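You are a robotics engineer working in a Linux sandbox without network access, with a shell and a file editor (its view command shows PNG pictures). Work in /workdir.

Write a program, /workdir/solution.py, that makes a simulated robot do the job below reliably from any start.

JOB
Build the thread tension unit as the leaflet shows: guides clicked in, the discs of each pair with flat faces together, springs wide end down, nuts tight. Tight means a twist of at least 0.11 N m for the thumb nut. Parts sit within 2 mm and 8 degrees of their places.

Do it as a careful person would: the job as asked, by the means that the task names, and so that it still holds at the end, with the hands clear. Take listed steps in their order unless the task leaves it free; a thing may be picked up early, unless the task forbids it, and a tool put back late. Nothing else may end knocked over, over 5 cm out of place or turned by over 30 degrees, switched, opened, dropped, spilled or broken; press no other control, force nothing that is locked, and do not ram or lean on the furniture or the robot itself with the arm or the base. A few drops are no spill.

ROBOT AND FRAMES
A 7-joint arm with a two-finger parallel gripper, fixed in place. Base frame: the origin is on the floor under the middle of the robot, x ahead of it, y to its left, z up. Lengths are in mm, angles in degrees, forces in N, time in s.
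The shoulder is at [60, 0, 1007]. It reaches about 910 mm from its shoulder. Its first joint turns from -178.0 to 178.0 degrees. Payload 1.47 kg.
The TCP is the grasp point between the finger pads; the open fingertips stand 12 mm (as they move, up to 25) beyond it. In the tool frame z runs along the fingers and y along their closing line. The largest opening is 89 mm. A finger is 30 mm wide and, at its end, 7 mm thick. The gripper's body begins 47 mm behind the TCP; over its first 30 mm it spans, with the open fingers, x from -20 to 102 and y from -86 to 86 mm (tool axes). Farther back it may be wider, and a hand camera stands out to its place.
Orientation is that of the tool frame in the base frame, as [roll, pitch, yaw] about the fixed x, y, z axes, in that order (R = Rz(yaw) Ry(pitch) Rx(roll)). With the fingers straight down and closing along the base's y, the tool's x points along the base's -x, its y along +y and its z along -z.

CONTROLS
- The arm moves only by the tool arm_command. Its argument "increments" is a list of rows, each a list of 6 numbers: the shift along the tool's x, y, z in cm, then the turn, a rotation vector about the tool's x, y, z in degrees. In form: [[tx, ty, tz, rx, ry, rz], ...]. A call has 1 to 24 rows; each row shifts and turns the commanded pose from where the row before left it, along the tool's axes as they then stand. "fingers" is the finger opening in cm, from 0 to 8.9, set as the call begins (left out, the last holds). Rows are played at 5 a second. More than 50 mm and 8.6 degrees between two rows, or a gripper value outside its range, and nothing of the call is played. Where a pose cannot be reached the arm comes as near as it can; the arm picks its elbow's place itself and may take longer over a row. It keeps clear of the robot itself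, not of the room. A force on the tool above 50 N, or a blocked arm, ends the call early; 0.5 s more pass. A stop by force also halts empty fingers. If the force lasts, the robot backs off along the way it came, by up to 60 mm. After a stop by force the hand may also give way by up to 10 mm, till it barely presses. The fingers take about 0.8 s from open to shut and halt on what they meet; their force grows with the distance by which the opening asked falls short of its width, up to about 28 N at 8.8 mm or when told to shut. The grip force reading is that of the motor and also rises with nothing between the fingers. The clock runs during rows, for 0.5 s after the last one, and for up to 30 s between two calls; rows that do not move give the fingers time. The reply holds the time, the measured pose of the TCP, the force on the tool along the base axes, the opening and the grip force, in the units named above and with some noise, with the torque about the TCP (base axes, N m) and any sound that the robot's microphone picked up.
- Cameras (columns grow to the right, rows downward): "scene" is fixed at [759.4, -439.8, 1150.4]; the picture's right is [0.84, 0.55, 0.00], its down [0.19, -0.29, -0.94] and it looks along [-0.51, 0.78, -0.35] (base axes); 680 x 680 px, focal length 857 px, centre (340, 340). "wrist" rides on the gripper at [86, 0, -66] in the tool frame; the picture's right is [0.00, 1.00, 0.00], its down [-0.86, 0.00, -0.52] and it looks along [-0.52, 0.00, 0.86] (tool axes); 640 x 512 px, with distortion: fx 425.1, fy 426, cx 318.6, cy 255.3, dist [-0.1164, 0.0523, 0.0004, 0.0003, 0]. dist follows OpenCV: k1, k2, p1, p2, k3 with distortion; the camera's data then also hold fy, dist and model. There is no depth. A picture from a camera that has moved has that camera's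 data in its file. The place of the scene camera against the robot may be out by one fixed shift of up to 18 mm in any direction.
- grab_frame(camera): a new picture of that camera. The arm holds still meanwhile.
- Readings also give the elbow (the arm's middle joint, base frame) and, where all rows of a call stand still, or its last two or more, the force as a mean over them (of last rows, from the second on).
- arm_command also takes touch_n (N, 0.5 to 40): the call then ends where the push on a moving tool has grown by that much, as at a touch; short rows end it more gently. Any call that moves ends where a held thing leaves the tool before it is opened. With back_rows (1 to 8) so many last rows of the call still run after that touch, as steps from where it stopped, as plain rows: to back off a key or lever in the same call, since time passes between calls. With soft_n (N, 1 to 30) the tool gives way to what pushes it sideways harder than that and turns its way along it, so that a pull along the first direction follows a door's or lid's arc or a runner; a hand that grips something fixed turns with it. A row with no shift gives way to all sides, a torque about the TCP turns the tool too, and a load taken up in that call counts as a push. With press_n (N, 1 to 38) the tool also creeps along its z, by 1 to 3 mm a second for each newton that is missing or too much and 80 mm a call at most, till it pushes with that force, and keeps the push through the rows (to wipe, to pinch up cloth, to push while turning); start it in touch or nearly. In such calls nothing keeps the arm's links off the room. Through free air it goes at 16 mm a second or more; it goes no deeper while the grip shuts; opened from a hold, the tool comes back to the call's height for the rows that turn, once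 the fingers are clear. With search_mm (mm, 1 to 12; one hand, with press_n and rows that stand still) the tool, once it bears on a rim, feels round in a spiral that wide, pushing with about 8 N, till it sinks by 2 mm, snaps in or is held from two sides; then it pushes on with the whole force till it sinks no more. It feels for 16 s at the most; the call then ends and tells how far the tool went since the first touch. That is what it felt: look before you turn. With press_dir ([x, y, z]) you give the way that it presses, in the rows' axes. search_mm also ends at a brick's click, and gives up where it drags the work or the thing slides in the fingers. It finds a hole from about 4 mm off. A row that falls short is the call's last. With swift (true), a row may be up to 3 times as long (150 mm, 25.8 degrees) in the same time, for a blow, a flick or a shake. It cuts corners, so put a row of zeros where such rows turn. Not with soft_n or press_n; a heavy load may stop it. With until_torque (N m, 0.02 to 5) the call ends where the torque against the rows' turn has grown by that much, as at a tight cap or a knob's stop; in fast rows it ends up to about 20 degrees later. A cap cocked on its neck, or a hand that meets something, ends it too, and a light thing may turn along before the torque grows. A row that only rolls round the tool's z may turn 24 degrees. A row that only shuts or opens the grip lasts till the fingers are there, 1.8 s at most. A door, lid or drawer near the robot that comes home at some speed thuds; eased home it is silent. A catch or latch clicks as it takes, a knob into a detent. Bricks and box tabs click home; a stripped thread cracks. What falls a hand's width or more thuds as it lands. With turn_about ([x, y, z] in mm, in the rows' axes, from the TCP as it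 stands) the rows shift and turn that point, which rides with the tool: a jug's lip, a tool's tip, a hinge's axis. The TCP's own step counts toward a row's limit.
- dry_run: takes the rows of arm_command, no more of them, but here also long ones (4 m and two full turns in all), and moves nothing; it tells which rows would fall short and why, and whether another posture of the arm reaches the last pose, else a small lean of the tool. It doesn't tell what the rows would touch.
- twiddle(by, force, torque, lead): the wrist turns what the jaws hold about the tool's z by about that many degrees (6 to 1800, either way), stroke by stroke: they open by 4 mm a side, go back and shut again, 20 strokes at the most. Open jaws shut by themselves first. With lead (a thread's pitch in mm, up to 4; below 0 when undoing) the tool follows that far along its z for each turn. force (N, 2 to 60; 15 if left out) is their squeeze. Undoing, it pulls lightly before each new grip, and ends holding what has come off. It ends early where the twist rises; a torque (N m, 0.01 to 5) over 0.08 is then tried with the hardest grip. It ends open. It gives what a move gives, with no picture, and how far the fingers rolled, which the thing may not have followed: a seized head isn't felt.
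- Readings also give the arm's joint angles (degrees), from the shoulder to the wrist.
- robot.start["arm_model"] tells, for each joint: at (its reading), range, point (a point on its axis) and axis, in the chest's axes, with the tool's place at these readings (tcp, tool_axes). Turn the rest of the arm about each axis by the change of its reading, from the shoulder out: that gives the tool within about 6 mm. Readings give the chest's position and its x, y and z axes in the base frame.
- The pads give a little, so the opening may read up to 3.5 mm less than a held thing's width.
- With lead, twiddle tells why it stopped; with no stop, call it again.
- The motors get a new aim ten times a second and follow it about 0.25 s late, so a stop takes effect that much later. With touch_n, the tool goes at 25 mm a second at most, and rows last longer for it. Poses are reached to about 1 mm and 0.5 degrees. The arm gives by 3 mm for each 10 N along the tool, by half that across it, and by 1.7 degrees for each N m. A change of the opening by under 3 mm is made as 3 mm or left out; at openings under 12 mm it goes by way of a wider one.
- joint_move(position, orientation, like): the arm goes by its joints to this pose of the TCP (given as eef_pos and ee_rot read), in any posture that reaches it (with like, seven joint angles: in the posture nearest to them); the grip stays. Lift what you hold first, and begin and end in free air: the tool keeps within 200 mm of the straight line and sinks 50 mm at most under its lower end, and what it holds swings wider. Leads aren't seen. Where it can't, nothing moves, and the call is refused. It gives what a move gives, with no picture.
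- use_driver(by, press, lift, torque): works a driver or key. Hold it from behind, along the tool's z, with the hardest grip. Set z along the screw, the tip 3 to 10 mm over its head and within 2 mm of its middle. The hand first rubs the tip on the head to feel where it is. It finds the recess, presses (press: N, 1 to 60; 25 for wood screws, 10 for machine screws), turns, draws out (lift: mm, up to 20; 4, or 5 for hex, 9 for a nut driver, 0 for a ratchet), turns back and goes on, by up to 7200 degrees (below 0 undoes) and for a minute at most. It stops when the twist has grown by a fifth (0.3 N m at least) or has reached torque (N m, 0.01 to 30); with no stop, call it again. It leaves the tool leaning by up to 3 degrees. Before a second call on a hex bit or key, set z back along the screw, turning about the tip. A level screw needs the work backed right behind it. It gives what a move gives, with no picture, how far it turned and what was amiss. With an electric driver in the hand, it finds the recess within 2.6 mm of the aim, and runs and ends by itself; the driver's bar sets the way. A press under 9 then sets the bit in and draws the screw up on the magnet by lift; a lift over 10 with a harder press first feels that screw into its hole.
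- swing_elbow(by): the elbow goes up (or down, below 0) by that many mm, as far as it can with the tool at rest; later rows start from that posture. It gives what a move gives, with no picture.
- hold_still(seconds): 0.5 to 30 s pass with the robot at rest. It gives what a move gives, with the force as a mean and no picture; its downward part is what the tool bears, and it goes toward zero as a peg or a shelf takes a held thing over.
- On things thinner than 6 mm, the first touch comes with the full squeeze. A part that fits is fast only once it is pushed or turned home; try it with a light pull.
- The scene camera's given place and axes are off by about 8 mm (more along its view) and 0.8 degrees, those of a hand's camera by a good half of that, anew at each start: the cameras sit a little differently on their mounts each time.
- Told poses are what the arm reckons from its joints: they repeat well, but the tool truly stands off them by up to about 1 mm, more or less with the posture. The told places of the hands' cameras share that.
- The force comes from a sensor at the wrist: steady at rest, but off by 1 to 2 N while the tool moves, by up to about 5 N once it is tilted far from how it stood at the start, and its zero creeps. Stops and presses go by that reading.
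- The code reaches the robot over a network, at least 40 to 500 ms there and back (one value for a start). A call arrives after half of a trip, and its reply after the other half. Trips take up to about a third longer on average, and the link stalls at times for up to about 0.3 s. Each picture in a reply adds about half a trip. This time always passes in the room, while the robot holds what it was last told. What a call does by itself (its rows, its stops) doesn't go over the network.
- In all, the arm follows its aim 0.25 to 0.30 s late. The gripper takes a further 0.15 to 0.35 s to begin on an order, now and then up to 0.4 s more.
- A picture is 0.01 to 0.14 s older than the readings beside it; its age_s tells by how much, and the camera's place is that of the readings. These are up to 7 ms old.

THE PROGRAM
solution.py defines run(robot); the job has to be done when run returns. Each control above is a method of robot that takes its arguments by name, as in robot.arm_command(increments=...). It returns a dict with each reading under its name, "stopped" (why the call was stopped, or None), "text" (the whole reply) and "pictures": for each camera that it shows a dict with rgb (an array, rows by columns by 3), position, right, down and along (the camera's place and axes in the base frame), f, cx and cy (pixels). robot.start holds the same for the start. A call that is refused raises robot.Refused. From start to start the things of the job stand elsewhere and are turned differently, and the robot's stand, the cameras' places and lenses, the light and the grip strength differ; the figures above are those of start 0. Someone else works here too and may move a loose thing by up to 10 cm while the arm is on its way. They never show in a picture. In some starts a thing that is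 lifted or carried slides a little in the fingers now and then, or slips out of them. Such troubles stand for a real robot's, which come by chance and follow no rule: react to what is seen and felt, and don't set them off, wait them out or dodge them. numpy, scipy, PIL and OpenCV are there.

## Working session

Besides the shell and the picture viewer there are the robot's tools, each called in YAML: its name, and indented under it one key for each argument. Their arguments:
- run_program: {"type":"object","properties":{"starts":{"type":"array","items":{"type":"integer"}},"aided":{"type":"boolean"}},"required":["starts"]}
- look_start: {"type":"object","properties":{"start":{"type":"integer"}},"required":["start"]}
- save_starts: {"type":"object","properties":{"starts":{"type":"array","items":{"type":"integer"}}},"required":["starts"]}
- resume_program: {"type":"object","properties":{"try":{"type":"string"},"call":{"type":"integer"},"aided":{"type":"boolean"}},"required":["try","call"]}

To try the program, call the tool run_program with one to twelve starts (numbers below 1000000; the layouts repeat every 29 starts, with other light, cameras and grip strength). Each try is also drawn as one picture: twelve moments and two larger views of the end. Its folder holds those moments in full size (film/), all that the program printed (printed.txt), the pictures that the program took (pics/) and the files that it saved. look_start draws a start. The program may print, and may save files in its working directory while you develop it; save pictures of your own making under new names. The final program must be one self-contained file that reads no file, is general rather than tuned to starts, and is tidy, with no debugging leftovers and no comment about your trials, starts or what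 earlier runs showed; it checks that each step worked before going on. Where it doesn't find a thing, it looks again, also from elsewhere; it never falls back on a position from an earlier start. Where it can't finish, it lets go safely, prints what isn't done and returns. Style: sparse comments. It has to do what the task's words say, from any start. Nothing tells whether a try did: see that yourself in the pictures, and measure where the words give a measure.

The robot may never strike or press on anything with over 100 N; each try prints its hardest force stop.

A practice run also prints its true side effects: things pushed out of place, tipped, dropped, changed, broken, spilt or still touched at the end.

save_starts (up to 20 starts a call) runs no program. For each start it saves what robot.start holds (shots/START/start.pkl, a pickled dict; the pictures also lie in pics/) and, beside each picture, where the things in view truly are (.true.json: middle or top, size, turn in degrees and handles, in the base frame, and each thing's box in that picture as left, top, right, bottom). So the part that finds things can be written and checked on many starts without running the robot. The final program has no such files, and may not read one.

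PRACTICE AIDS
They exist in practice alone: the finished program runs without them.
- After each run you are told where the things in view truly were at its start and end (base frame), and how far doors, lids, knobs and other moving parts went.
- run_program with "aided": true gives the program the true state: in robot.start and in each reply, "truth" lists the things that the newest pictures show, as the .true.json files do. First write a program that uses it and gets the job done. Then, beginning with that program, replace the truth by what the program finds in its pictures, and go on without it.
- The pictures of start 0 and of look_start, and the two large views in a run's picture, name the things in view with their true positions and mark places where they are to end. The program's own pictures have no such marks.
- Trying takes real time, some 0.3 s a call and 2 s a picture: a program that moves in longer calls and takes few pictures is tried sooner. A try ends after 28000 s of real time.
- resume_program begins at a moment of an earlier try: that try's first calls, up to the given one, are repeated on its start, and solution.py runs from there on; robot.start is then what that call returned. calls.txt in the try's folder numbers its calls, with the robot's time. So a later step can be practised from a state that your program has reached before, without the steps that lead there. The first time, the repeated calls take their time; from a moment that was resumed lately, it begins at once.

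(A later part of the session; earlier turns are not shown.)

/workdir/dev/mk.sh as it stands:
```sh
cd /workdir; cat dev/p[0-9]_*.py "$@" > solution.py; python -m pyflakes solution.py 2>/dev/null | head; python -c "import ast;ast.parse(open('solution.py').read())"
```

```bash
cd /workdir && cat dev/p1_arm.py
```

```text
"""Builds the thread tension unit: two guides, then on each post felt, discs, collar, spring, stop washer, nut.

Lengths are mm and angles degrees, in the robot's base frame unless said otherwise.
"""
from contextlib import suppress
from dataclasses import dataclass, replace
from functools import cached_property
from itertools import islice, product

import cv2
import numpy as np
from scipy.optimize import least_squares
from scipy.spatial.transform import Rotation

TABLE = 740.0
UP = np.array([0.0, 0.0, 1.0])
MAT_TINT = (-0.34, -0.11)


class Trouble(Exception):
    """A step did not work, and the hand is free to try something else."""


class NoWay(Trouble):
    """The arm cannot get to any of the poses that would do."""


class Missing(Trouble):
    """A part is nowhere to be found."""


def wrap(angle):
    return (angle + 180.0) % 360.0 - 180.0


def unit(v):
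    return v / np.linalg.norm(v, axis=-1, keepdims=True)


def heading(angle):
    return np.array([np.cos(np.radians(angle)), np.sin(np.radians(angle)), 0.0])


def bearing(v):
    return float(np.degrees(np.arctan2(v[1], v[0])))


def turned(rotvec):
    return cv2.Rodrigues(np.radians(np.asarray(rotvec, float)))[0]


def rotvec_of(R):
    return Rotation.from_matrix(R).as_rotvec(degrees=True)


def hand_axes(yaw, tilt=0.0):
    return turned([0, 0, yaw]) @ np.diag([1.0, -1.0, -1.0]) @ turned([0, tilt, 0])


def hand_angles(R):
    return bearing([-R[1, 1], R[0, 1]]), float(np.degrees(np.arcsin(R[2, 0])))


@dataclass
class Hand:
    """yaw is the heading of the camera's side of the hand, and a positive tilt raises that side."""
    p: np.ndarray
    yaw: float
    tilt: float = 0.0
    opening: float = None

    @property
    def R(self):
        return hand_axes(self.yaw, self.tilt)

    def raised(self, by):
        return replace(self, p=self.p + by * UP)


def fingertip(opening):
    """How far the fingertips stand beyond the TCP; they swing on 55 mm links."""
    return np.sqrt(55.0 ** 2 - (opening / 2 - 9.0) ** 2) - 30.0


# ---------------------------------------------------------------- keeping clear

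@dataclass
class Box:
    centre: np.ndarray
    axes: np.ndarray
    half: np.ndarray


def upright_box(xy, yaw, length, width, top):
    centre = np.array([xy[0], xy[1], (TABLE + top) / 2])
    return Box(centre, turned([0, 0, yaw]), np.array([length, width, top - TABLE]) / 2)


def box_distance(points, boxes):
    """Distance from each point to the nearest box."""
    centres, axes, halves = (np.array([getattr(b, k) for b in boxes]) for k in ('centre', 'axes', 'half'))
    out = np.abs((points[None] - centres[:, None]) @ axes) - halves[:, None]
    return (np.linalg.norm(np.maximum(out, 0), axis=2) + np.minimum(out.max(2), 0)).min(0)


def finger_balls(opening):
    y, z = opening / 2, fingertip(opening)
    one = [(x, y + 3.5, z - back, 4) for x in (-11.5, -4, 4, 11.5) for back in (3.5, 12)]
    one += [(x, y + 6.5, z - back, 7.5) for x in (-8.5, 8.5) for back in (24, 36)]
    return np.array([(x, side * y, z, r) for x, y, z, r in one for side in (1, -1)])


def body_balls(opening):
    y, z = opening / 2, fingertip(opening)
    one = [(0, y + 14, z - 47, 11), (0, y + 24, z - 56, 11), (0, y + 34, z - 68, 13), (0, 30, -69, 23),
           (0, 10, -69, 23), (0, 22, -103, 32), (0, 14, -135, 39), (0, 14, -168, 42)]
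    middle = [(93, 0, -77, 21), (68, 0, -98, 9), (48, 0, -114, 9), (-42, 0, -90, 20), (-42, 0, -112, 20),
              (0, 0, -210, 44), (0, 0, -252, 48)]
    return np.array([(x, side * y, z, r) for x, y, z, r in one for side in (1, -1)] + middle)


def ball_room(balls, p, R, boxes, table):
    centres = balls[:, :3] @ R.T + p
    room = box_distance(centres, boxes)
    if table:
        room = np.minimum(room, centres[:, 2] - TABLE)
    return float((room - balls[:, 3]).min())


def hand_room(p, R, opening, boxes):
    """Free room round the hand; the fingers count as 4 mm thinner and may come close to the table."""
    return min(ball_room(finger_balls(opening), p, R, boxes, False) + 4, ball_room(body_balls(opening), p, R, boxes, True))


class Chain:
    """The arm's joints, moved as its controller moves them: by the least joint motion."""

    def __init__(self, start):
        model = start['arm_model']
        chest, axes = np.array(start['chest position']), np.array(start['chest axes']).T
        self.zero = np.array(model['at'])
        self.limits = np.array(model['range'])
        self.points = np.array(model['point']) @ axes.T + chest
        self.axes = unit(np.array(model['axis']) @ axes.T)
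        self.tcp = axes @ np.array(model['tcp']) + chest
        self.tool = Rotation.from_matrix(axes @ np.array(model['tool_axes']).T).as_matrix()
        self.shoulder = self.points[0]

    def forward(self, q):
        R, shift, points, axes = np.eye(3), np.zeros(3), [], []
        for point, axis, angle in zip(self.points, self.axes, q - self.zero):
            points.append(R @ point + shift)
            axes.append(R @ axis)
            R = R @ turned(axis * angle)
            shift = points[-1] - R @ point
        return R @ self.tcp + shift, R @ self.tool, np.array(points), np.array(axes)

    def step(self, q, p, R):
        """The joints at a nearby pose, or None where they cannot get there."""
        low, high = np.minimum(self.limits[:, 0] + 8, q - 0.2), np.maximum(self.limits[:, 1] - 8, q + 0.2)
        for _ in range(6):
            at, axes_now, points, axes = self.forward(q)
            error = np.r_[(p - at) / 1000, cv2.Rodrigues(R @ axes_now.T)[0].ravel()]
            if np.abs(error).max() < 5e-4:
                return q if np.all((low < q) & (q < high)) else None
            J = np.r_[np.cross(axes, at - points).T / 1000, axes.T]
            change = np.degrees(J.T @ np.linalg.solve(J @ J.T + 1e-6 * np.eye(6), error))
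            if np.abs(change).max() > 25:
                return None
            q = q + change
        return None

    def hand(self, q, opening):
        p, R = self.forward(q)[:2]
        return Hand(p, *hand_angles(R), opening)

    @staticmethod
    def plain(azimuth):
        """The posture with the elbow up and the hand high, near and pointing down."""
        return np.array([azimuth, -22.0, 0.0, 124.0, 0.0, 78.0, 0.0])

    def may_reach(self, p, R):
        """A quick test on the distance of the last joint from the shoulder."""
        return 150 < np.linalg.norm(p - 247 * R[:, 2] - self.shoulder) < 715

    def forearm_balls(self, q):
        _, _, points, axes = self.forward(q)
        wrist = points[5]
        balls = [(*(wrist + side * 35 * axes[5]), 55) for side in (1, -1)]
        return np.array(balls + [(*(wrist - back * axes[4]), 60) for back in (70, 140, 210, 280)])


class Arm:
    """Moves the hand. 'aim' is the commanded pose, from which the rows of a call count; 'doubt' is its covariance."""

    def __init__(self, robot, obstacles):
        self.robot, self.obstacles = robot, obstacles
        self.chain = Chain(robot.start)
        self.sounds = ''
        self.take(robot.start, anew=True)

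    def take(self, reply, anew=False):
        self.reply = reply
        self.p = np.array(reply['eef_pos'], float)
        self.R = Rotation.from_euler('xyz', reply['ee_rot'], degrees=True).as_matrix()
        self.q = np.array(reply['joint angles'], float)
        self.opening = reply['gripper_width']
        self.sounds += str(reply.get('heard') or '')
        if anew:
            self.aim, self.aim_axes = self.p, self.R
            self.doubt = np.diag([1.5] * 3 + [0.4] * 3) ** 2

    def azimuth(self, p):
        return bearing(p - self.chain.shoulder)

    def advance(self, p, R):
        """An error in the commanded turn grows into an error of place along the way."""
        spread = np.eye(6)
        spread[:3, 3:] = np.cross(np.radians(np.eye(3)), p - self.aim).T
        self.doubt = spread @ self.doubt @ spread.T + np.diag([0.03] * 3 + [0.004] * 3) ** 2
        self.aim, self.aim_axes = p, R

    def reckon(self):
        """Corrects the aim by a reading taken at rest in free air."""
        error = np.r_[self.p - self.aim, rotvec_of(self.R @ self.aim_axes.T)]
        if np.abs(error[:3]).max() > 5 or np.abs(error[3:]).max() > 2:
            return self.take(self.reply, anew=True)
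        gain = self.doubt @ np.linalg.inv(self.doubt + np.diag([0.4] * 3 + [0.2] * 3) ** 2)
        change = gain @ error
        self.aim, self.aim_axes = self.aim + change[:3], turned(change[3:]) @ self.aim_axes
        self.doubt = self.doubt - gain @ self.doubt

    def rows(self, poses):
        return [[*(R0.T @ (p - p0) / 10).tolist(), *rotvec_of(R0.T @ R).tolist()]
                for (p0, R0), (p, R) in zip([(self.aim, self.aim_axes)] + poses, poses)]

    def send(self, poses, rest=0, opening=None, **options):
        """Goes through the poses; True if that was ended early."""
        poses = list(poses)
        poses += [poses[-1] if poses else (self.aim, self.aim_axes)] * rest
        if opening is not None:
            options['fingers'] = float(np.clip(opening, 0, 89)) / 10
        for first in range(0, len(poses), 24):
            some = poses[first:first + 24]
            self.take(self.robot.arm_command(increments=self.rows(some), **options))
            if any(key.startswith('out of reach') for key in self.reply):
                self.take(self.reply, anew=True)
                raise Trouble('a pose was out of reach')
            if self.reply['stopped'] or 'press_n' in options:
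                self.resume(*some[-1])
                return bool(self.reply['stopped'])
            self.advance(*some[-1])
        return False

    def resume(self, p, R):
        """After a stop the commanded pose lies on the way to (p, R), as far as the tool got."""
        way = unit(p - self.aim + 1e-9 * UP)
        on_line = self.aim + way * ((self.p - self.aim) @ way)
        if np.linalg.norm(rotvec_of(R.T @ self.R)) > 1.0 or np.linalg.norm(rotvec_of(R.T @ self.aim_axes)) > 1.0:
            return self.take(self.reply, anew=True)
        kept = "on the row's line" in str(self.reply['stopped']) and np.linalg.norm(on_line - self.p) < 2.5
        self.advance(on_line if kept else self.p, R)
        self.doubt[:3, :3] += np.outer(way, way) if kept else 2 * np.eye(3)

    def line(self, p, R=None, step=40.0, start=None):
        p0, R0 = start or (self.aim, self.aim_axes)
        turn = np.zeros(3) if R is None else rotvec_of(R0.T @ R)
        n = int(max(np.linalg.norm(p - p0) / step, np.linalg.norm(turn) / 8)) + 1
        return [(p0 + (p - p0) * k / n, R0 @ turned(turn * k / n)) for k in range(1, n + 1)]

    def move(self, p, R=None, step=40.0, rest=0, opening=None):
        """A straight move through free air."""
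        self.free(self.line(np.asarray(p, float), R, step), rest, opening)

    def free(self, poses, rest=0, opening=None):
        if self.send(poses, rest, opening):
            raise Trouble('the hand met something on its way')
        if rest >= 2:
            self.reckon()

    def feel(self, p, force, step=2.0):
        """A straight move that ends at a touch; True if there was one."""
        return self.send(self.line(np.asarray(p, float), step=step), touch_n=force)

    def fingers(self, opening):
        self.send([], rest=3, opening=opening)
        for _ in range(3):
            before = self.opening
            if abs(before - opening) < 1:
                break
            self.send([], rest=1)
            if abs(self.opening - before) < 0.3:
                break
        return self.opening

    @property
    def hand(self):
        return Hand(self.aim, *hand_angles(self.aim_axes), self.opening)

    def room(self, hand, boxes=None):
        return hand_room(hand.p, hand.R, self.opening if hand.opening is None else hand.opening,
                         boxes or self.obstacles())

    def arc(self, start, end):
        """Poses from one hand pose to another, round the shoulder and never through the last joint's end."""
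        a, b = (np.array([np.hypot(*(hand.p - self.chain.shoulder)[:2]), self.azimuth(hand.p), hand.p[2],
                          wrap(hand.yaw - self.azimuth(hand.p)), hand.tilt]) for hand in (start, end))
        d = b - a
        length = np.linalg.norm([d[0], np.radians(d[1]) * max(a[0], b[0]), d[2]])
        n = int(max(length / 45, np.hypot(d[1] + d[3], d[4]) / 8)) + 1
        return [(np.r_[(self.chain.shoulder + reach * heading(azimuth))[:2], z], hand_axes(azimuth + yaw, tilt))
                for reach, azimuth, z, yaw, tilt in a + d * np.arange(1, n + 1)[:, None] / n]

    def rehearse(self, q, poses, opening, margin, boxes):
        """The joints at the end of the poses, or None if the arm would fall short or come too near a thing."""
        if q is None or any(hand_room(p, R, opening, boxes) < margin for p, R in poses):
            return None
        for p, R in poses:
            q = self.chain.step(q, p, R)
            if q is None or ball_room(self.chain.forearm_balls(q), 0, np.eye(3), boxes, True) < 5:
                return None
        return q

    def playable(self, poses):
        stride = -(-len(poses) // 24)
        verdict = self.robot.dry_run(increments=self.rows(poses[::-stride][::-1])).get('would fall short')
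        return not any(letter.isdigit() for letter in str(verdict))

    def routes(self, goal, lift, clearance, q=None):
        """Ways to `lift` over the goal, from where the hand can go straight down to it.

        They start where the arm is, or in the posture q. Each is its legs (up, across, down, and the last one
        down to the goal) and the joints at its end.
        """
        boxes, here = self.obstacles(), self.hand if q is None else self.chain.hand(q, self.opening)
        opening = here.opening if goal.opening is None else goal.opening
        end, widest = replace(goal.raised(lift), opening=opening), max(opening, here.opening)
        if self.room(goal, boxes) < clearance or not self.chain.may_reach(goal.p, goal.R):
            return
        last = self.line(goal.p, step=8, start=(end.p, end.R)) if lift else []
        first_room, last_room = (min(self.room(hand, boxes) - 1, 10) for hand in (here, end))
        lowest = max(here.p[2], end.p[2])
        for reach, z in product((None, 420.0), [lowest] + [z for z in (815, 865, 910, 970, 1060) if z > lowest + 5]):
            stops = [a, b] = [hand.raised(z - hand.p[2]) for hand in (here, end)]
            if reach:
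                azimuth = self.azimuth((a.p + b.p) / 2)
                inner = np.r_[(self.chain.shoulder + reach * heading(azimuth))[:2], z]
                stops[1:1] = [Hand(inner, azimuth + hand.yaw - self.azimuth(hand.p), hand.tilt) for hand in (a, b)]
            up = self.arc(here, a) if z > here.p[2] + 1 else []
            across = [pose for u, v in zip(stops, stops[1:]) for pose in self.arc(u, v)]
            down = self.arc(b, end) if z > end.p[2] + 1 else []
            margin = min(first_room, last_room) if z == lowest and len(across) < 3 else 16
            if all(hand_room(p, R, widest, boxes) >= margin for p, R in [(a.p, a.R)] + across):
                joints = self.q if q is None else q
                for leg in ((up, here.opening, first_room), (across, widest, margin), (down, opening, last_room),
                            (last, opening, clearance)):
                    joints = self.rehearse(joints, *leg, boxes)
                if joints is not None:
                    yield (up, across, down, last), joints

    def can_reach(self, goal, lift, clearance):
        return any(self.routes(goal, lift, clearance, self.chain.plain(self.azimuth(goal.p))))

    def travel(self, goals, lift=0.0, clearance=5.0, rest=3):
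        """Goes to `lift` over the first goal that the arm can reach, and gives its number."""
        if abs(self.q[2]) > 70 or abs(self.q[4]) > 125:
            self.straighten()
        for again in (False, True):
            for number, goal in enumerate(goals):
                for legs, _ in islice(self.routes(goal, lift, clearance), 3):
                    if self.playable(sum(legs, [])):
                        self.follow(*legs[:3], goal.opening, rest)
                        return number
            aim = None if again else next((goal for goal in goals if self.can_reach(goal, lift, clearance)), None)
            if aim is None or not self.straighten(self.azimuth(aim.p)):
                break
        raise NoWay('there is no clear way for the arm')

    def follow(self, up, across, down, opening, rest):
        if opening is not None and abs(opening - self.opening) > 1:
            self.free(up)
            self.free(across, max(0, 4 - len(across)), opening)
            up = across = []
        self.free(up + across + down, rest)

    def swing_room(self, q, goal):
        """The least free room while all joints turn evenly from one posture to another."""
        boxes, postures = self.obstacles(), np.linspace(q, goal, 25)[1:]
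        return min(min(hand_room(*self.chain.forward(q)[:2], self.opening, boxes),
                       ball_room(self.chain.forearm_balls(q), 0, np.eye(3), boxes, True)) for q in postures)

    def straighten(self, azimuth=None):
        """Rises to where there is room and takes the plain posture; False if there is no safe way."""
        here, own = self.hand, self.azimuth(self.aim)
        plain = self.chain.plain(own if azimuth is None else azimuth)
        home, near = self.chain.hand(plain, None), self.chain.hand(self.chain.plain(own), None)
        stops = [replace(here, p=near.p), near] + [here.raised(z - here.p[2]) for z in (1000, 950, 900, 860)]
        ways = (way for stop in stops for way in islice(self.routes(replace(stop, opening=None), 0, 20), 2))
        for legs, q in ways:
            if self.swing_room(q, plain) > 25 and self.playable(sum(legs, [])):
                self.free(sum(legs, []))
                break
        else:
            if self.swing_room(self.q, plain) < 30:
                return False
        angles = Rotation.from_matrix(home.R).as_euler('xyz', degrees=True).tolist()
        with suppress(self.robot.Refused):
            self.take(self.robot.joint_move(position=home.p.tolist(), orientation=angles, like=plain.tolist()), anew=True)
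            return True
        return False
```

```bash
cd /workdir && cat dev/p2_see.py dev/p3_survey.py
```

```text
# ---------------------------------------------------------------- pictures

@dataclass
class Mount:
    """The wrist camera in the tool frame."""
    p: np.ndarray
    R: np.ndarray
    zoom: float = 1.0

    def changed(self, x):
        return Mount(self.p + x[:3], self.R @ turned(x[3:6]), self.zoom * (1 + x[6] / 100))


def camera_axes(picture):
    return Rotation.from_matrix(np.c_[picture['right'], picture['down'], picture['along']]).as_matrix()


def ramp(value, low, high):
    return np.clip((value - low) / (high - low), 0, 1)


def sample(image, pixels, outside=0.0):
    pixels = np.asarray(pixels, np.float32)
    grid = pixels if pixels.ndim == 3 else pixels.reshape(1, -1, 2)
    values = cv2.remap(image, grid[..., 0], grid[..., 1], cv2.INTER_LINEAR, borderValue=(outside,) * 3)
    return values if pixels.ndim == 3 else values[0]


class View:
    """A picture, with the pose (p, R) of what carried the camera."""

    def __init__(self, picture, p, R, mount, opening=None):
        self.p, self.R, self.mount, self.opening = p, R, mount, opening
        self.rgb = cv2.GaussianBlur(picture['rgb'].astype(np.float32), (0, 0), 0.7)
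        self.focal = np.array([picture['f'], picture.get('fy', picture['f'])])
        self.middle = np.array([picture['cx'], picture['cy']])
        self.lens = np.array(picture.get('dist', np.zeros(5)), float)

    @property
    def eye(self):
        return self.p + self.R @ self.mount.p

    def to_tool(self, points):
        return (points - self.p) @ self.R

    def to_base(self, points):
        return points @ self.R.T + self.p

    def project(self, points):
        q = (self.to_tool(points) - self.mount.p) @ self.mount.R
        x, y = np.moveaxis(np.clip(q[..., :2] / np.maximum(q[..., 2:], 1e-3), -1.5, 1.5), -1, 0)
        k1, k2, p1, p2 = self.lens[:4]
        r = x * x + y * y
        gain = 1 + k1 * r + k2 * r * r
        bent = np.stack([x * gain + 2 * p1 * x * y + p2 * (r + 2 * x * x),
                         y * gain + 2 * p2 * x * y + p1 * (r + 2 * y * y)], -1)
        return bent * self.focal * self.mount.zoom + self.middle

    def clear(self, margin=3):
        """1 where the picture shows the room, 0 on the fingers and at its rim."""
        mask = np.zeros(self.rgb.shape[:2], np.float32)
        mask[3:-3, 3:-3] = 1
        if self.opening is not None:
            y, z = self.opening / 2, fingertip(self.opening)
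            for side in (1, -1):
                for inner, outer, back in ((0, 7, 0), (0, 15, 19), (2, 34, 36)):
                    corners = [(x, side * (y + out), z - up)
                               for x in (-15.5, 15.5) for out in (inner, outer) for up in (back, back + 35)]
                    hull = cv2.convexHull(self.project(self.to_base(np.array(corners))).round().astype(np.int32))
                    cv2.fillConvexPoly(mask, hull, 0)
                    cv2.polylines(mask, [hull], True, 0, max(1, 2 * margin))
        return mask

    @cached_property
    def tone(self):
        """Log brightness, red against green and blue against green, all measured against the green mat."""
        red, green, blue = np.moveaxis(np.log(self.rgb + 6), 2, 0)
        tone = np.dstack([green, red - green, blue - green])
        mat = (red + blue - 2 * green < -0.3) & (np.abs(red - blue + 0.18) < 0.32) & (green > 3.5)
        level = np.median(tone[mat], 0) if mat.sum() > 3000 else (4.5, -0.32, -0.16)
        return tone - np.float32(level) + np.float32([0, *MAT_TINT])

    @cached_property
    def grain(self):
        """Strength and doubled direction of the edges, as a complex image."""
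        root = np.sqrt(self.rgb + 6)
        gx, gy = (cv2.Sobel(root, -1, *order, scale=1 / 8) for order in ((1, 0), (0, 1)))
        doubled = ((gx + 1j * gy) ** 2).sum(2)
        doubled = doubled / (np.abs(doubled) + 0.15)
        pair = cv2.GaussianBlur(np.dstack([doubled.real, doubled.imag]).astype(np.float32), (0, 0), 1.0)
        return pair[..., 0] + 1j * pair[..., 1]

    def trace(self, edges, origin, axes):
        """Pixels and picture normals of edges (point, direction) that are given in a thing's own frame."""
        points = edges[:, :3] @ axes.T + origin
        pixels = self.project(points)
        along = self.project(points + 0.1 * edges[:, 3:] @ axes.T) - pixels + 1e-9
        return pixels, unit(along[:, ::-1] * [1, -1])

    def best_shift(self, pixels, normals, reach, clear):
        """The shift of an outline that lays it best on the picture's edges, and its score."""
        pad = reach + 1
        grain = np.pad(self.grain * clear, pad)
        total = np.zeros((2 * reach + 1,) * 2)
        height, width = clear.shape
        for (u, v), (a, b) in zip(pixels.round().astype(int), normals):
            if 0 <= u < width and 0 <= v < height:
                total += (grain[v + 1:v + 2 * pad, u + 1:u + 2 * pad] * (a - 1j * b) ** 2).real
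        row, column = np.unravel_index(total.argmax(), total.shape)
        return np.array([column, row]) - reach, total.max()

    def nearby_edges(self, pixels, normals, reach):
        """The sharpest step of colour along each normal, and whether there is one."""
        offsets = np.arange(-reach - 1, reach + 1.01, 0.5)
        profile = sample(self.rgb, pixels[:, None] + normals[:, None] * offsets[:, None])
        steps = np.linalg.norm(profile[:, 2:] - profile[:, :-2], axis=2)
        before, here, after = steps[:, :-2], steps[:, 1:-1], steps[:, 2:]
        offsets = offsets[2:-2]
        worth = here * (here >= before) * (here >= after) / (1 + 2 * (offsets / reach) ** 2)
        k, i = np.arange(len(pixels)), worth.argmax(1)
        before, here, after = before[k, i], here[k, i], after[k, i]
        offset = offsets[i] + 0.25 * (before - after) / np.minimum(before - 2 * here + after, -1e-6)
        return pixels + normals * np.clip(offset, -reach - 1, reach + 1)[:, None], worth[k, i] > 4


# ---------------------------------------------------------------- outlines

def straight_edge(a, b, spacing=4.0):
    a, b = np.array(a, float), np.array(b, float)
    n = max(1, int(np.linalg.norm(b - a) / spacing))
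    return np.c_[a + (b - a) * (np.arange(n)[:, None] + 0.5) / n, np.tile(unit(b - a), (n, 1))]


def oblong_edges(x0, x1, y0, y1, z, corner=3.0, spacing=4.0):
    return np.vstack([straight_edge((x0 + corner, y, z), (x1 - corner, y, z), spacing) for y in (y0, y1)] +
                     [straight_edge((x, y0 + corner, z), (x, y1 - corner, z), spacing / 2) for x in (x0, x1)])


def round_edge(centre, radius, n=None):
    n = n or int(10 + 2 * radius)
    angle = 2 * np.pi * np.arange(n) / n
    c, s, o = np.cos(angle), np.sin(angle), np.zeros(n)
    return np.c_[np.array(centre) + radius * np.c_[c, s, o], -s, c, o]


def turned_edges(profile, eye):
    """The edges that the eye sees of a turned part, given by (z, radius) from its foot up."""
    z, r = np.array(profile, float).T
    edges = [round_edge((0, 0, height), radius) for height, radius in profile]
    for k in np.flatnonzero(np.diff(z) > 1):
        slope = (r[k + 1] - r[k]) / (z[k + 1] - z[k])
        cosine = (r[k] + slope * (eye[2] - z[k])) / max(np.hypot(*eye[:2]), 1e-6)
        if abs(cosine) < 1:
            for side in (1, -1):
                out = heading(bearing(eye) + side * np.degrees(np.arccos(cosine)))
                edges.append(straight_edge(r[k] * out + z[k] * UP, r[k + 1] * out + z[k + 1] * UP, 0.9))
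    edges = np.vstack(edges)
    rays = edges[:, None, :3] + unit(eye - edges[:, None, :3]) * np.arange(0.6, 30, 0.6)[:, None]
    within = np.interp(rays[..., 2], z + 1e-6 * np.arange(len(z)), r, left=0, right=0) - 0.1
    return edges[~(np.linalg.norm(rays[..., :2], axis=2) < within).any(1)]


@dataclass
class Fit:
    x: np.ndarray
    support: float
    count: int


def fit_outline(views, shape, pose, guesses, search, spread=None, stage=None):
    """Lays a thing's edges on the pictures.

    shape(eye) gives the edges in the thing's frame and pose(x, view) that frame. The fit starts from the best of
    the guesses, looking `search` pixels round it, and x is held to that guess within `spread`. stage(x) is called
    before x is used. The support is the share of the outline in view that was found.
    """
    def outline(view, x):
        origin, axes = pose(x, view)
        edges = shape((view.eye - origin) @ axes)
        return (edges, *view.trace(edges, origin, axes))

    def residuals(x):
        if stage:
            stage(x)
        out = []
        for view, (points, found, normals) in zip(views, matches):
            origin, axes = pose(x, view)
            out.append(((view.project(points @ axes.T + origin) - found) * normals).sum(1))
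        return np.concatenate(out)

    masks = [view.clear() for view in views]
    trials = [[view.best_shift(*outline(view, np.array(guess, float))[1:], search, mask)
               for view, mask in zip(views, masks)] for guess in guesses]
    best = int(np.argmax([sum(score for _, score in trial) for trial in trials]))
    x = first = np.array(guesses[best], float)
    shifts = [shift for shift, _ in trials[best]]
    spread = np.full(len(x), 50.0) if spread is None else np.array(spread, float)
    for reach in (5.0, 3.5, 2.5, 2.0):
        matches, count = [], 0
        for view, shift in zip(views, shifts):
            edges, pixels, normals = outline(view, x)
            found, ok = view.nearby_edges(pixels + shift, normals, reach)
            shown = sample(view.clear(), pixels + shift) > 0.99
            ok &= shown
            count += int(shown.sum())
            matches.append((edges[ok, :3], found[ok], normals[ok]))
        if sum(len(points) for points, _, _ in matches) < 4 * len(x):
            return Fit(x, 0.0, count)
        if np.any(shifts):
            x = least_squares(lambda x: np.r_[residuals(x), (x - first) / spread], x, loss='soft_l1').x
        x = least_squares(lambda x: np.r_[residuals(x), 0.3 * (x - first) / spread], x,
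                          loss='cauchy', f_scale=reach / 5).x
        misses = np.abs(residuals(x))
        shifts = [np.zeros(2)] * len(views)
    return Fit(x, float((misses < 1).sum() / count), count)


# ---------------------------------------------------------------- the bench from above

def greenness(tone):
    return ramp(-tone[..., 1], 0.12, 0.22) * ramp(tone[..., 2] - tone[..., 1], 0.0, 0.08) * ramp(-tone[..., 2], -0.12, -0.04)


def woodiness(tone):
    return ramp(tone[..., 1] - tone[..., 2], 0.14, 0.24) * ramp(tone[..., 1], 0.02, 0.08)


def paleness(tone):
    tint = np.hypot(tone[..., 1], tone[..., 2] + 0.03)
    return ramp(-tint, -0.2, -0.1) * ramp(tone[..., 0], -0.2, 0.2)


class Plan:
    """A square map, on which pictures are laid as if they showed one level plane."""

    def __init__(self, centre, half, cell):
        self.centre, self.cell = np.array([centre[0], centre[1], 0.0]), cell
        self.steps = np.arange(-int(half / cell), int(half / cell) + 1) * cell
        self.points = self.centre + np.dstack([*np.meshgrid(self.steps, self.steps), np.zeros((len(self.steps),) * 2)])

    def index(self, points):
        return (np.asarray(points)[..., :2] - self.centre[:2] - self.steps[0]) / self.cell

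    def behind(self, boxes, eye, z):
        """The cells at height z that the boxes hide from the eye."""
        hidden = np.zeros(self.points.shape[:2], np.uint8)
        for box in boxes:
            points = box.centre + (np.mgrid[-1:2:2, -1:2:2, -1:1:9j].reshape(3, -1).T * box.half) @ box.axes.T
            points = points[(points[:, 2] < eye[2] - 15)]
            if len(points) and points[:, 2].max() > z:
                points[:, 2] = np.maximum(points[:, 2], z)
                cast = eye + (points - eye) * (eye[2] - z) / (eye[2] - points[:, 2:])
                cv2.fillConvexPoly(hidden, cv2.convexHull(self.index(cast).round().astype(np.int32)), 1)
        return hidden > 0

    def lay(self, views, z, margin=3, boxes=()):
        """The tone of each cell, from the view that looks most squarely at it, and whether any saw it."""
        points = self.points + z * UP
        tone, best = np.zeros(points.shape, np.float32), np.zeros(points.shape[:2])
        for view in views:
            pixels = view.project(points)
            worth = (sample(view.clear(margin), pixels) > 0.99) / np.linalg.norm(points - view.eye, axis=2)
            worth[self.behind(boxes, view.eye, z)] = 0
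            blur = 0.4 * self.cell * view.focal[0] / (view.eye[2] - z)
            tone[worth > best] = sample(cv2.GaussianBlur(view.tone, (0, 0), blur), pixels)[worth > best]
            best = np.maximum(best, worth)
        return tone, best > 0

    def match(self, image, fields, angles, allowed):
        """Best place and angle of a pattern of fields (x, y, length, width, weight), and its score."""
        size, best = image.shape[::-1], (-np.inf, None, None)
        for angle in angles:
            turn = cv2.getRotationMatrix2D(tuple(self.index(self.centre)), float(angle), 1.0)
            upright = cv2.warpAffine(image.astype(np.float32), turn, size)
            score = 0
            for x, y, length, width, weight in fields:
                mean = cv2.blur(upright, tuple(2 * int(side / self.cell / 2) + 1 for side in (length, width)))
                score = score + weight * np.roll(mean, (-round(y / self.cell), -round(x / self.cell)), (0, 1))
            score[cv2.warpAffine(allowed.astype(np.uint8), turn, size) == 0] = -9
            row, column = np.unravel_index(score.argmax(), score.shape)
            if score[row, column] > best[0]:
                place = self.centre + turned([0, 0, angle]) @ [self.steps[column], self.steps[row], 0]
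                best = (float(score[row, column]), place, float(angle))
        return best

    def match_oblong(self, image, length, width, allowed):
        inner, outer = length * width, (length + 30) * (width + 30)
        fields = [(0, 0, length, width, outer / (outer - inner)),
                  (0, 0, length + 30, width + 30, -outer / (outer - inner))]
        angle = self.match(image, fields, np.arange(0, 180, 6), allowed)[2]
        return self.match(image, fields, angle + np.arange(-4, 4.1), allowed)

    def near(self, boxes, distance, z=TABLE + 5):
        if not boxes:
            return np.zeros(self.points.shape[:2], bool)
        return box_distance(self.points.reshape(-1, 3) + z * UP, boxes).reshape(self.points.shape[:2]) < distance


def find_mat(plan, tone, seen, shoulder):
    """The mat as a flat box whose x points away from the robot."""
    green = cv2.morphologyEx(((greenness(tone) > 0.5) & seen).astype(np.uint8), cv2.MORPH_OPEN, np.ones((3, 3)))
    count, labels, stats, _ = cv2.connectedComponentsWithStats(green)
    large = [k for k in range(1, count) if stats[k, cv2.CC_STAT_AREA] * plan.cell ** 2 > 3000]
    if not large:
        raise Trouble('the mat is not in sight')
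    centre, (a, b), angle = cv2.minAreaRect(plan.points[np.isin(labels, large)][:, :2].astype(np.float32))
    away = bearing(np.r_[centre, 0] - shoulder)
    yaw, depth, width = min(((angle + 90 * k, *((b, a) if k % 2 else (a, b))) for k in range(4)),
                            key=lambda option: abs(wrap(option[0] - away)))
    hidden = max(0.0, 480 - depth)
    return upright_box(np.r_[centre, 0] + heading(yaw) * hidden / 2, yaw, depth + hidden, width, TABLE + 1)


def find_leaflet(plan, tone, seen, mat):
    """The leaning board and the stand behind it."""
    green = greenness(tone) * seen
    image = ramp(-np.hypot(tone[..., 1], tone[..., 2] + 0.05), -0.22, -0.12) * seen - green
    fields = [(13, 0, 22, 410, 1.0), (-13, 0, 22, 420, -1.0), (3, 235, 26, 26, -0.2), (3, -235, 26, 26, -0.2)]
    allowed = plan.near([mat], 10) & ((plan.points - mat.centre) @ mat.axes[:, 0] > -120)
    yaw = plan.match(image, fields, bearing(mat.axes[:, 0]) + np.arange(-45, 46, 3), allowed)[2]
    score, foot, yaw = plan.match(image, fields, yaw + np.arange(-2, 2.1), allowed)
    if score < 1.0:
        raise Trouble('the leaflet is not in sight')
    axes = turned([0, 0, yaw]) @ turned([0, 18, 0])
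    board = Box(foot + TABLE * UP + axes @ [10, 0, 155], axes, np.array([12, 218, 162.0]))
    return [board, upright_box(foot + 110 * heading(yaw), yaw, 200, 436, TABLE + 30),
            upright_box(foot + 160 * heading(yaw), yaw, 130, 436, TABLE + 300)]


def find_surroundings(plan, tone, seen, mat):
    """Beyond each side of the mat stands either a wall or another bench with low things on it."""
    yaw, (depth, width, _) = bearing(mat.axes[:, 0]), 2 * mat.half
    boxes = [upright_box(mat.centre + mat.axes @ [depth / 2 + 270, 0, 0], yaw, 400, 3000, 2500)]
    for side in (1, -1):
        strip = upright_box(mat.centre + mat.axes @ [0, side * (width / 2 + 50), 0], yaw, depth, 50, TABLE + 10)
        cells = plan.near([strip], 1) & seen
        if cells.any() and np.mean(tone[cells][:, 2] > 0.15) > 0.4:
            boxes.append(upright_box(mat.centre + mat.axes @ [0, side * (width / 2 + 245), 0], yaw, depth, 400, 785))
            boxes.append(upright_box(mat.centre + mat.axes @ [0, side * (width / 2 + 345), 0], yaw, depth, 400, 850))
            boxes.append(upright_box(mat.centre + mat.axes @ [depth / 4, side * (width / 2 + 330), 0], yaw,
                                     depth / 2, 400, 1040))
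        else:
            boxes.append(upright_box(mat.centre + mat.axes @ [0, side * (width / 2 + 270), 0], yaw, 3000, 400, 2500))
    return boxes
```

```bash
cd /workdir && sh dev/mk.sh dev/dbg.py && tail -5 solution.py
```

```text
for _n in ('locate', 'survey'): _wrap(Bench, _n)
_run = run
def run(robot):
    try: _run(_Robot(robot))
    except Exception: _say(_tb.format_exc()); raise
```

run_program:
  starts: [32,34,35,40,44,46]

```text
start 32: the program ran to its end; ended at 989 s after 466 calls; force stops 0; side effects: none; picture: runs/023_start32/film.png
truly, at the start (base frame, mm): tension block middle [365.0, 261.0, 780.0], turned 86.0 degrees; felt washer middle [259.0, 503.0, 763.0], turned 136.0 degrees; tension disc middle [258.0, 421.0, 760.0], turned 136.0 degrees; tension disc middle [178.0, 497.0, 763.0], turned 136.0 degrees; brass collar middle [299.0, 465.0, 763.0], turned 136.0 degrees; cone spring middle [298.0, 383.0, 768.0], turned 136.0 degrees; stop washer middle [220.0, 541.0, 763.0], turned 136.0 degrees; felt washer middle [471.0, 68.0, 763.0], turned 149.0 degrees; tension disc middle [456.0, 147.0, 760.0], turned 149.0 degrees; tension disc middle [550.0, 90.0, 763.0], turned 149.0 degrees; brass collar middle [424.0, 96.0, 763.0], turned 149.0 degrees; cone spring middle [518.0, 39.0, 768.0], turned 149.0 degrees; stop washer middle [565.0, 10.0, 763.0], turned 149.0 degrees; thumb nut middle [218.0, 459.0, 768.0], turned 136.0 degrees; thread guide middle [177.0, 412.0, 747.0], turned -101.0 degrees; thumb nut middle [503.0, 119.0, 768.0], turned 149.0 degrees
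truly, at the end (base frame, mm): tension block middle [364.0, 261.0, 780.0], turned 86.0 degrees; tension disc middle [365.0, 292.0, 780.0], turned 146.0 degrees; tension disc middle [365.0, 292.0, 785.0], turned 146.0 degrees; brass collar middle [365.0, 292.0, 787.0], turned 115.0 degrees; cone spring middle [365.0, 292.0, 797.0], turned 175.0 degrees; stop washer middle [365.0, 292.0, 806.0], turned 120.0 degrees; tension disc middle [361.0, 230.0, 780.0], turned -154.0 degrees; tension disc middle [360.0, 230.0, 785.0], turned -124.0 degrees; brass collar middle [360.0, 230.0, 787.0], turned 100.0 degrees; cone spring middle [360.0, 231.0, 797.0], turned 160.0 degrees; stop washer middle [360.0, 230.0, 806.0], turned 180.0 degrees; thumb nut middle [365.0, 292.0, 815.0], turned 151.0 degrees; thread guide middle [367.0, 329.0, 781.0], turned -17.0 degrees; thumb nut middle [360.0, 230.0, 815.0], turned 101.0 degrees; thread guide middle [358.0, 193.0, 781.0], turned 0.0 degrees; tension unit leaflet middle [503.0, 447.0, 885.0], turned -40.0 degrees

start 34: the program ran to its end; ended at 973 s after 474 calls; force stops 0; side effects: none; picture: runs/023_start34/film.png
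truly, at the start (base frame, mm): tension block middle [352.0, 366.0, 780.0], turned -166.0 degrees; felt washer middle [177.0, 535.0, 763.0], turned 122.0 degrees; tension disc middle [155.0, 456.0, 760.0], turned 122.0 degrees; tension disc middle [97.0, 550.0, 763.0], turned 122.0 degrees; brass collar middle [206.0, 488.0, 763.0], turned 122.0 degrees; cone spring middle [183.0, 410.0, 768.0], turned 122.0 degrees; stop washer middle [148.0, 582.0, 763.0], turned 122.0 degrees; felt washer middle [423.0, 201.0, 763.0], turned 135.0 degrees; tension disc middle [428.0, 283.0, 760.0], turned 135.0 degrees; tension disc middle [505.0, 204.0, 763.0], turned 135.0 degrees; brass collar middle [385.0, 240.0, 763.0], turned 135.0 degrees; cone spring middle [462.0, 162.0, 768.0], turned 135.0 degrees; stop washer middle [500.0, 123.0, 763.0], turned 135.0 degrees; thumb nut middle [126.0, 503.0, 768.0], turned 122.0 degrees; thread guide middle [287.0, 249.0, 747.0], turned 17.0 degrees; thumb nut middle [466.0, 243.0, 768.0], turned 135.0 degrees
truly, at the end (base frame, mm): tension block middle [352.0, 366.0, 780.0], turned -166.0 degrees; tension disc middle [322.0, 357.0, 780.0], turned 40.0 degrees; tension disc middle [322.0, 357.0, 785.0], turned 70.0 degrees; brass collar middle [322.0, 357.0, 787.0], turned 74.0 degrees; cone spring middle [321.0, 357.0, 797.0], turned 89.0 degrees; stop washer middle [322.0, 356.0, 806.0], turned 107.0 degrees; tension disc middle [382.0, 371.0, 780.0], turned 103.0 degrees; tension disc middle [382.0, 372.0, 785.0], turned 140.0 degrees; brass collar middle [382.0, 371.0, 787.0], turned 104.0 degrees; cone spring middle [383.0, 371.0, 797.0], turned 118.0 degrees; thumb nut middle [322.0, 357.0, 815.0], turned 29.0 degrees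; thread guide middle [286.0, 348.0, 781.0], turned 75.0 degrees; thumb nut middle [382.0, 372.0, 815.0], turned 136.0 degrees; thread guide middle [418.0, 380.0, 781.0], turned 108.0 degrees; tension unit leaflet middle [549.0, 450.0, 885.0], turned -42.0 degrees; peg board middle [464.0, 203.0, 754.0], turned -45.0 degrees

start 35: the program ran to its end; ended at 1035 s after 465 calls; force stops 0; side effects: none; picture: runs/023_start35/film.png
truly, at the start (base frame, mm): tension block middle [476.0, 6.0, 780.0], turned -169.0 degrees; felt washer middle [567.0, 278.0, 763.0], turned 89.0 degrees; tension disc middle [505.0, 224.0, 760.0], turned 89.0 degrees; tension disc middle [508.0, 334.0, 763.0], turned 89.0 degrees; brass collar middle [565.0, 223.0, 763.0], turned 89.0 degrees; cone spring middle [504.0, 169.0, 768.0], turned 89.0 degrees; stop washer middle [568.0, 333.0, 763.0], turned 89.0 degrees; felt washer middle [408.0, -214.0, 763.0], turned 83.0 degrees; tension disc middle [474.0, -167.0, 760.0], turned 83.0 degrees; tension disc middle [461.0, -276.0, 763.0], turned 83.0 degrees; brass collar middle [415.0, -159.0, 763.0], turned 83.0 degrees; cone spring middle [401.0, -269.0, 768.0], turned 83.0 degrees; stop washer middle [394.0, -323.0, 763.0], turned 83.0 degrees; thumb nut middle [507.0, 279.0, 768.0], turned 89.0 degrees; thread guide middle [396.0, 236.0, 747.0], turned -92.0 degrees; thumb nut middle [468.0, -221.0, 768.0], turned 83.0 degrees
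truly, at the end (base frame, mm): tension block middle [476.0, 6.0, 780.0], turned -169.0 degrees; tension disc middle [507.0, 10.0, 780.0], turned 71.0 degrees; tension disc middle [506.0, 10.0, 785.0], turned 70.0 degrees; brass collar middle [506.0, 10.0, 787.0], turned 36.0 degrees; cone spring middle [506.0, 10.0, 797.0], turned 75.0 degrees; stop washer middle [506.0, 10.0, 806.0], turned 87.0 degrees; tension disc middle [446.0, -2.0, 780.0], turned 101.0 degrees; tension disc middle [446.0, -2.0, 785.0], turned 131.0 degrees; brass collar middle [446.0, -2.0, 787.0], turned 127.0 degrees; cone spring middle [446.0, -2.0, 797.0], turned 120.0 degrees; stop washer middle [445.0, -2.0, 806.0], turned 127.0 degrees; thumb nut middle [506.0, 10.0, 815.0], turned 72.0 degrees; thread guide middle [543.0, 17.0, 781.0], turned 75.0 degrees; thumb nut middle [446.0, -2.0, 815.0], turned 124.0 degrees; thread guide middle [409.0, -9.0, 781.0], turned -76.0 degrees; tension unit leaflet middle [703.0, 85.0, 885.0], turned -87.0 degrees

start 40: the program ran to its end; ended at 912 s after 435 calls; force stops 0; side effects: none; picture: runs/023_start40/film.png
truly, at the start (base frame, mm): tension block middle [409.0, 212.0, 780.0], turned -130.0 degrees; felt washer middle [200.0, 462.0, 763.0], turned 154.0 degrees; tension disc middle [222.0, 384.0, 760.0], turned 154.0 degrees; brass collar middle [249.0, 438.0, 763.0], turned 154.0 degrees; cone spring middle [271.0, 359.0, 768.0], turned 154.0 degrees; felt washer middle [556.0, 140.0, 763.0], turned 131.0 degrees; tension disc middle [565.0, 220.0, 760.0], turned 131.0 degrees; tension disc middle [637.0, 138.0, 763.0], turned 131.0 degrees; brass collar middle [520.0, 181.0, 763.0], turned 131.0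 degrees; cone spring middle [592.0, 98.0, 768.0], turned 131.0 degrees; stop washer middle [629.0, 57.0, 763.0], turned 131.0 degrees; thumb nut middle [173.0, 408.0, 768.0], turned 154.0 degrees; thread guide middle [388.0, 418.0, 747.0], turned 100.0 degrees; thumb nut middle [601.0, 179.0, 768.0], turned 131.0 degrees; thread guide middle [734.0, 78.0, 747.0], turned 0.0 degrees; tension unit leaflet middle [567.0, 396.0, 885.0], turned -48.0 degrees
truly, at the end (base frame, mm): tension block middle [409.0, 212.0, 780.0], turned -130.0 degrees; tension disc middle [430.0, 235.0, 780.0], turned 140.0 degrees; tension disc middle [430.0, 235.0, 785.0], turned 110.0 degrees; brass collar middle [431.0, 235.0, 787.0], turned 137.0 degrees; cone spring middle [430.0, 235.0, 797.0], turned 140.0 degrees; tension disc middle [390.0, 187.0, 780.0], turned -162.0 degrees; tension disc middle [391.0, 187.0, 785.0], turned 163.0 degrees; brass collar middle [391.0, 187.0, 787.0], turned 156.0 degrees; cone spring middle [391.0, 187.0, 797.0], turned 156.0 degrees; stop washer middle [391.0, 188.0, 806.0], turned 171.0 degrees; thumb nut middle [431.0, 235.0, 815.0], turned 135.0 degrees; thread guide middle [367.0, 159.0, 781.0], turned -18.0 degrees; thumb nut middle [391.0, 187.0, 815.0], turned -173.0 degrees; thread guide middle [454.0, 263.0, 781.0], turned -180.0 degrees; tension unit leaflet middle [567.0, 396.0, 885.0], turned -48.0 degrees; peg board middle [597.0, 139.0, 754.0], turned -49.0 degrees

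start 44: the program ran to its end; ended at 861 s after 421 calls; force stops 0; side effects: none; picture: runs/023_start44/film.png
truly, at the start (base frame, mm): tension block middle [422.0, 456.0, 780.0], turned -43.0 degrees; felt washer middle [152.0, 595.0, 763.0], turned 132.0 degrees; tension disc middle [145.0, 514.0, 760.0], turned 132.0 degrees; tension disc middle [71.0, 595.0, 763.0], turned 132.0 degrees; brass collar middle [189.0, 554.0, 763.0], turned 132.0 degrees; cone spring middle [182.0, 473.0, 768.0], turned 132.0 degrees; stop washer middle [115.0, 636.0, 763.0], turned 132.0 degrees; felt washer middle [442.0, 223.0, 763.0], turned 128.0 degrees; tension disc middle [456.0, 303.0, 760.0], turned 128.0 degrees; tension disc middle [523.0, 216.0, 763.0], turned 128.0 degrees; brass collar middle [408.0, 266.0, 763.0], turned 128.0 degrees; cone spring middle [476.0, 179.0, 768.0], turned 128.0 degrees; stop washer middle [510.0, 136.0, 763.0], turned 128.0 degrees; thumb nut middle [108.0, 554.0, 768.0], turned 132.0 degrees; thread guide middle [284.0, 432.0, 747.0], turned 42.0 degrees; thumb nut middle [489.0, 259.0, 768.0], turned 128.0 degrees
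truly, at the end (base frame, mm): tension block middle [422.0, 456.0, 780.0], turned -43.0 degrees; tension disc middle [401.0, 478.0, 780.0], turned 174.0 degrees; tension disc middle [401.0, 478.0, 785.0], turned 167.0 degrees; brass collar middle [401.0, 478.0, 787.0], turned 108.0 degrees; cone spring middle [401.0, 478.0, 797.0], turned 114.0 degrees; stop washer middle [401.0, 478.0, 806.0], turned 113.0 degrees; tension disc middle [446.0, 436.0, 780.0], turned -133.0 degrees; tension disc middle [447.0, 436.0, 785.0], turned -163.0 degrees; brass collar middle [446.0, 436.0, 787.0], turned 167.0 degrees; cone spring middle [446.0, 435.0, 797.0], turned 168.0 degrees; stop washer middle [446.0, 436.0, 806.0], turned -169.0 degrees; thumb nut middle [401.0, 478.0, 815.0], turned 104.0 degrees; thread guide middle [374.0, 503.0, 781.0], turned 136.0 degrees; thumb nut middle [446.0, 436.0, 815.0], turned 163.0 degrees; thread guide middle [473.0, 411.0, 781.0], turned -28.0 degrees; tension unit leaflet middle [468.0, 617.0, 885.0], turned -48.0 degrees

start 46: the program ran to its end; ended at 935 s after 429 calls; force stops 0; side effects: none; picture: runs/023_start46/film.png
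truly, at the start (base frame, mm): tension block middle [508.0, -66.0, 780.0], turned -66.0 degrees; felt washer middle [489.0, 203.0, 763.0], turned 107.0 degrees; tension disc middle [448.0, 132.0, 760.0], turned 107.0 degrees; tension disc middle [415.0, 237.0, 763.0], turned 107.0 degrees; brass collar middle [505.0, 150.0, 763.0], turned 107.0 degrees; cone spring middle [464.0, 80.0, 768.0], turned 107.0 degrees; stop washer middle [473.0, 255.0, 763.0], turned 107.0 degrees; felt washer middle [450.0, -271.0, 763.0], turned 103.0 degrees; tension disc middle [496.0, -204.0, 760.0], turned 103.0 degrees; tension disc middle [521.0, -311.0, 763.0], turned 103.0 degrees; brass collar middle [438.0, -217.0, 763.0], turned 103.0 degrees; cone spring middle [462.0, -325.0, 768.0], turned 103.0 degrees; stop washer middle [475.0, -378.0, 763.0], turned 103.0 degrees; thumb nut middle [432.0, 185.0, 768.0], turned 107.0 degrees; thread guide middle [587.0, 172.0, 747.0], turned 1.0 degrees; thumb nut middle [509.0, -258.0, 768.0], turned 103.0 degrees
truly, at the end (base frame, mm): tension block middle [508.0, -66.0, 780.0], turned -66.0 degrees; tension disc middle [497.0, -37.0, 780.0], turned 53.0 degrees; tension disc middle [498.0, -37.0, 785.0], turned 85.0 degrees; brass collar middle [498.0, -37.0, 787.0], turned 114.0 degrees; cone spring middle [499.0, -37.0, 797.0], turned 114.0 degrees; stop washer middle [497.0, -37.0, 806.0], turned 84.0 degrees; tension disc middle [523.0, -94.0, 780.0], turned 54.0 degrees; tension disc middle [522.0, -94.0, 785.0], turned 174.0 degrees; brass collar middle [522.0, -94.0, 787.0], turned 144.0 degrees; cone spring middle [523.0, -94.0, 797.0], turned -173.0 degrees; stop washer middle [523.0, -94.0, 806.0], turned 145.0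 degrees; thumb nut middle [498.0, -37.0, 815.0], turned 105.0 degrees; thread guide middle [483.0, -3.0, 781.0], turned 15.0 degrees; thumb nut middle [523.0, -94.0, 815.0], turned 138.0 degrees; thread guide middle [538.0, -128.0, 781.0], turned -80.0 degrees; tension unit leaflet middle [704.0, -84.0, 885.0], turned -93.0 degrees
```

```bash
cd /workdir && python dev/an.py 023 2>&1 | head -80; for s in 32 34 35 40 44 46; do cat runs/023_start$s/printed.txt | head -5; done; ls runs/023_start32
```

```text
##### 023_start32
  guide 1 43 | pic13 fit recognise [178.69 416.96 -0. -90.] 0.31 124
  guide 1 43 | pic13 TROUBLE travel there is no clear way for the arm
  guide 1 43 | pic14 NOTE lay_out
  guide 1 43 | pic15 fit recognise [466.96 295.68 304.19 -28.52] 0.57 160
  guide 1 43 | pic15 fit recognise [472.93 287.12 0. -90.] 0.46 124
  guide 1 43 | pic16 REFUSED joint_move it found no way there; nothing moved
  guide -1 98 | pic18 fit recognise [599.56 1.5 224.33 -24.28] 0.47 160
  guide -1 98 | pic18 fit recognise [600.34 3.34 -0. -90.] 0.48 125
  guide -1 98 | pic18 TROUBLE travel there is no clear way for the arm
  guide -1 98 | pic19 NOTE lay_out
  guide -1 98 | pic20 fit recognise [465.21 292.11 300.94 22.91] 0.57 143
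  guide -1 98 | pic20 fit recognise [467.57 290.84 303.41 -25.55] 0.53 160
  guide -1 98 | pic20 fit recognise [471.62 284.6 -0. -90.] 0.47 126
  brass collar 1 279 | pic43 NOTE does not sit 0.9
##### 023_start34
  guide 1 43 | pic13 fit recognise [281.3 250.08 -0. -90.] 0.3 135
  guide 1 43 | pic13 TROUBLE travel there is no clear way for the arm
  guide 1 43 | pic14 NOTE lay_out
  guide 1 43 | pic15 fit recognise [253.15 628.26 287.99 -19.06] 0.54 169
  guide 1 43 | pic15 fit recognise [255.21 622.03 -0. -90.] 0.52 128
  guide -1 94 | pic18 fit recognise [487.25 301.09 316.35 -23.82] 0.4 166
  guide -1 94 | pic18 fit recognise [494.42 295.28 0. -90.] 0.34 124
  guide -1 94 | pic18 TROUBLE travel there is no clear way for the arm
  guide -1 94 | pic19 NOTE lay_out
  guide -1 94 | pic19 REFUSED joint_move it found no way there; nothing moved
  guide -1 94 | pic19 TROUBLE travel there is no clear way for the arm
  guide -1 94 | pic19 REFUSED joint_move it found no way there; nothing moved
  guide -1 94 | pic19 TROUBLE travel there is no clear way for the arm
  guide -1 94 | pic19 REFUSED joint_move it found no way there; nothing moved
##### 023_start35
  guide 1 43 | pic13 fit recognise [625.45 -187.64 0.72 -28.84] 0.42 161
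  guide 1 43 | pic13 TROUBLE travel there is no clear way for the arm
  guide 1 43 | pic14 NOTE lay_out
  guide 1 43 | pic15 fit recognise [589.91 -199.08 303.6 -19.71] 0.44 166
  guide 1 43 | pic15 fit recognise [586.29 -193.91 0. -90.] 0.5 127
  guide 1 43 | pic16 REFUSED joint_move it found no way there; nothing moved
  guide -1 95 | pic18 fit recognise [391.48 235.4 270.48 26.78] 0.47 153
  guide -1 95 | pic18 fit recognise [398.79 251.46 251.11 -35.21] 0.41 134
  guide -1 95 | pic18 fit recognise [397.84 244.7 0. -90.] 0.32 133
  guide -1 95 | pic18 TROUBLE travel there is no clear way for the arm
  guide -1 95 | pic19 NOTE lay_out
  guide -1 95 | pic20 fit recognise [390.55 321.03 258.06 -28.83] 0.57 157
  guide -1 95 | pic20 fit recognise [387.3 312.68 -0. -90.] 0.39 127
  brass collar -1 307 | pic45 fit measure [-2.51 0.61] 0.81 37
##### 023_start40
  guide 1 43 | pic13 fit recognise [386.69 416.14 93.04 -21.99] 0.37 168
  guide 1 43 | pic13 fit recognise [389.3 406.68 0. -90.] 0.46 124
  guide -1 75 | pic16 fit recognise [733.29 78.12 271.99 24.89] 0.57 137
  guide -1 75 | pic16 fit recognise [733.28 68.73 -0. -90.] 0.4 122
  guide -1 75 | pic16 TROUBLE travel there is no clear way for the arm
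  guide -1 75 | pic17 NOTE lay_out
  guide -1 75 | pic18 fit recognise [524.84 -9.07 213.04 -26.28] 0.56 160
  guide -1 75 | pic18 fit recognise [518.86 -12.98 0. -90.] 0.56 126
  felt washer -1 149 | pic25 fit measure [-0.05 -0.42] 0.44 39
##### 023_start44
   | pic6 TROUBLE travel there is no clear way for the arm
  guide 1 41 | pic12 fit recognise [522.3 95.87 271.02 -20.14] 0.51 167
  guide 1 41 | pic12 fit recognise [522.91 88.69 0. -90.] 0.38 120
  guide -1 70 | pic15 fit recognise [283.15 431.42 222.54 -19.84] 0.54 169
  guide -1 70 | pic16 REFUSED joint_move it found no way there; nothing moved
  cone spring -1 302 | pic46 fit measure [1.29 5.88] 0.47 38
##### 023_start46
  guide 1 43 | pic13 fit recognise [602.67 -259.01 258.63 -28.95] 0.46 160
  guide 1 43 | pic13 fit recognise [599.53 -266.07 -0. -90.] 0.4 123
  guide 1 43 | pic13 TROUBLE travel there is no clear way for the arm
  guide 1 43 | pic14 NOTE lay_out
  guide 1 43 | pic15 fit recognise [364.04 -379.49 0. -90.] 0.55 128
  guide -1 95 | pic18 fit recognise [585.63 172.06 181.18 -19.09] 0.52 169
  guide -1 95 | pic18 fit recognise [577.3 170.14 -0. -90.] 0.56 126
  cone spring -1 307 | pic49 fit measure [-0.55 -5.59] 0.57 44
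calls.txt
film
film.png
log.pkl
pics
printed.txt
solution.py
trace.txt
```

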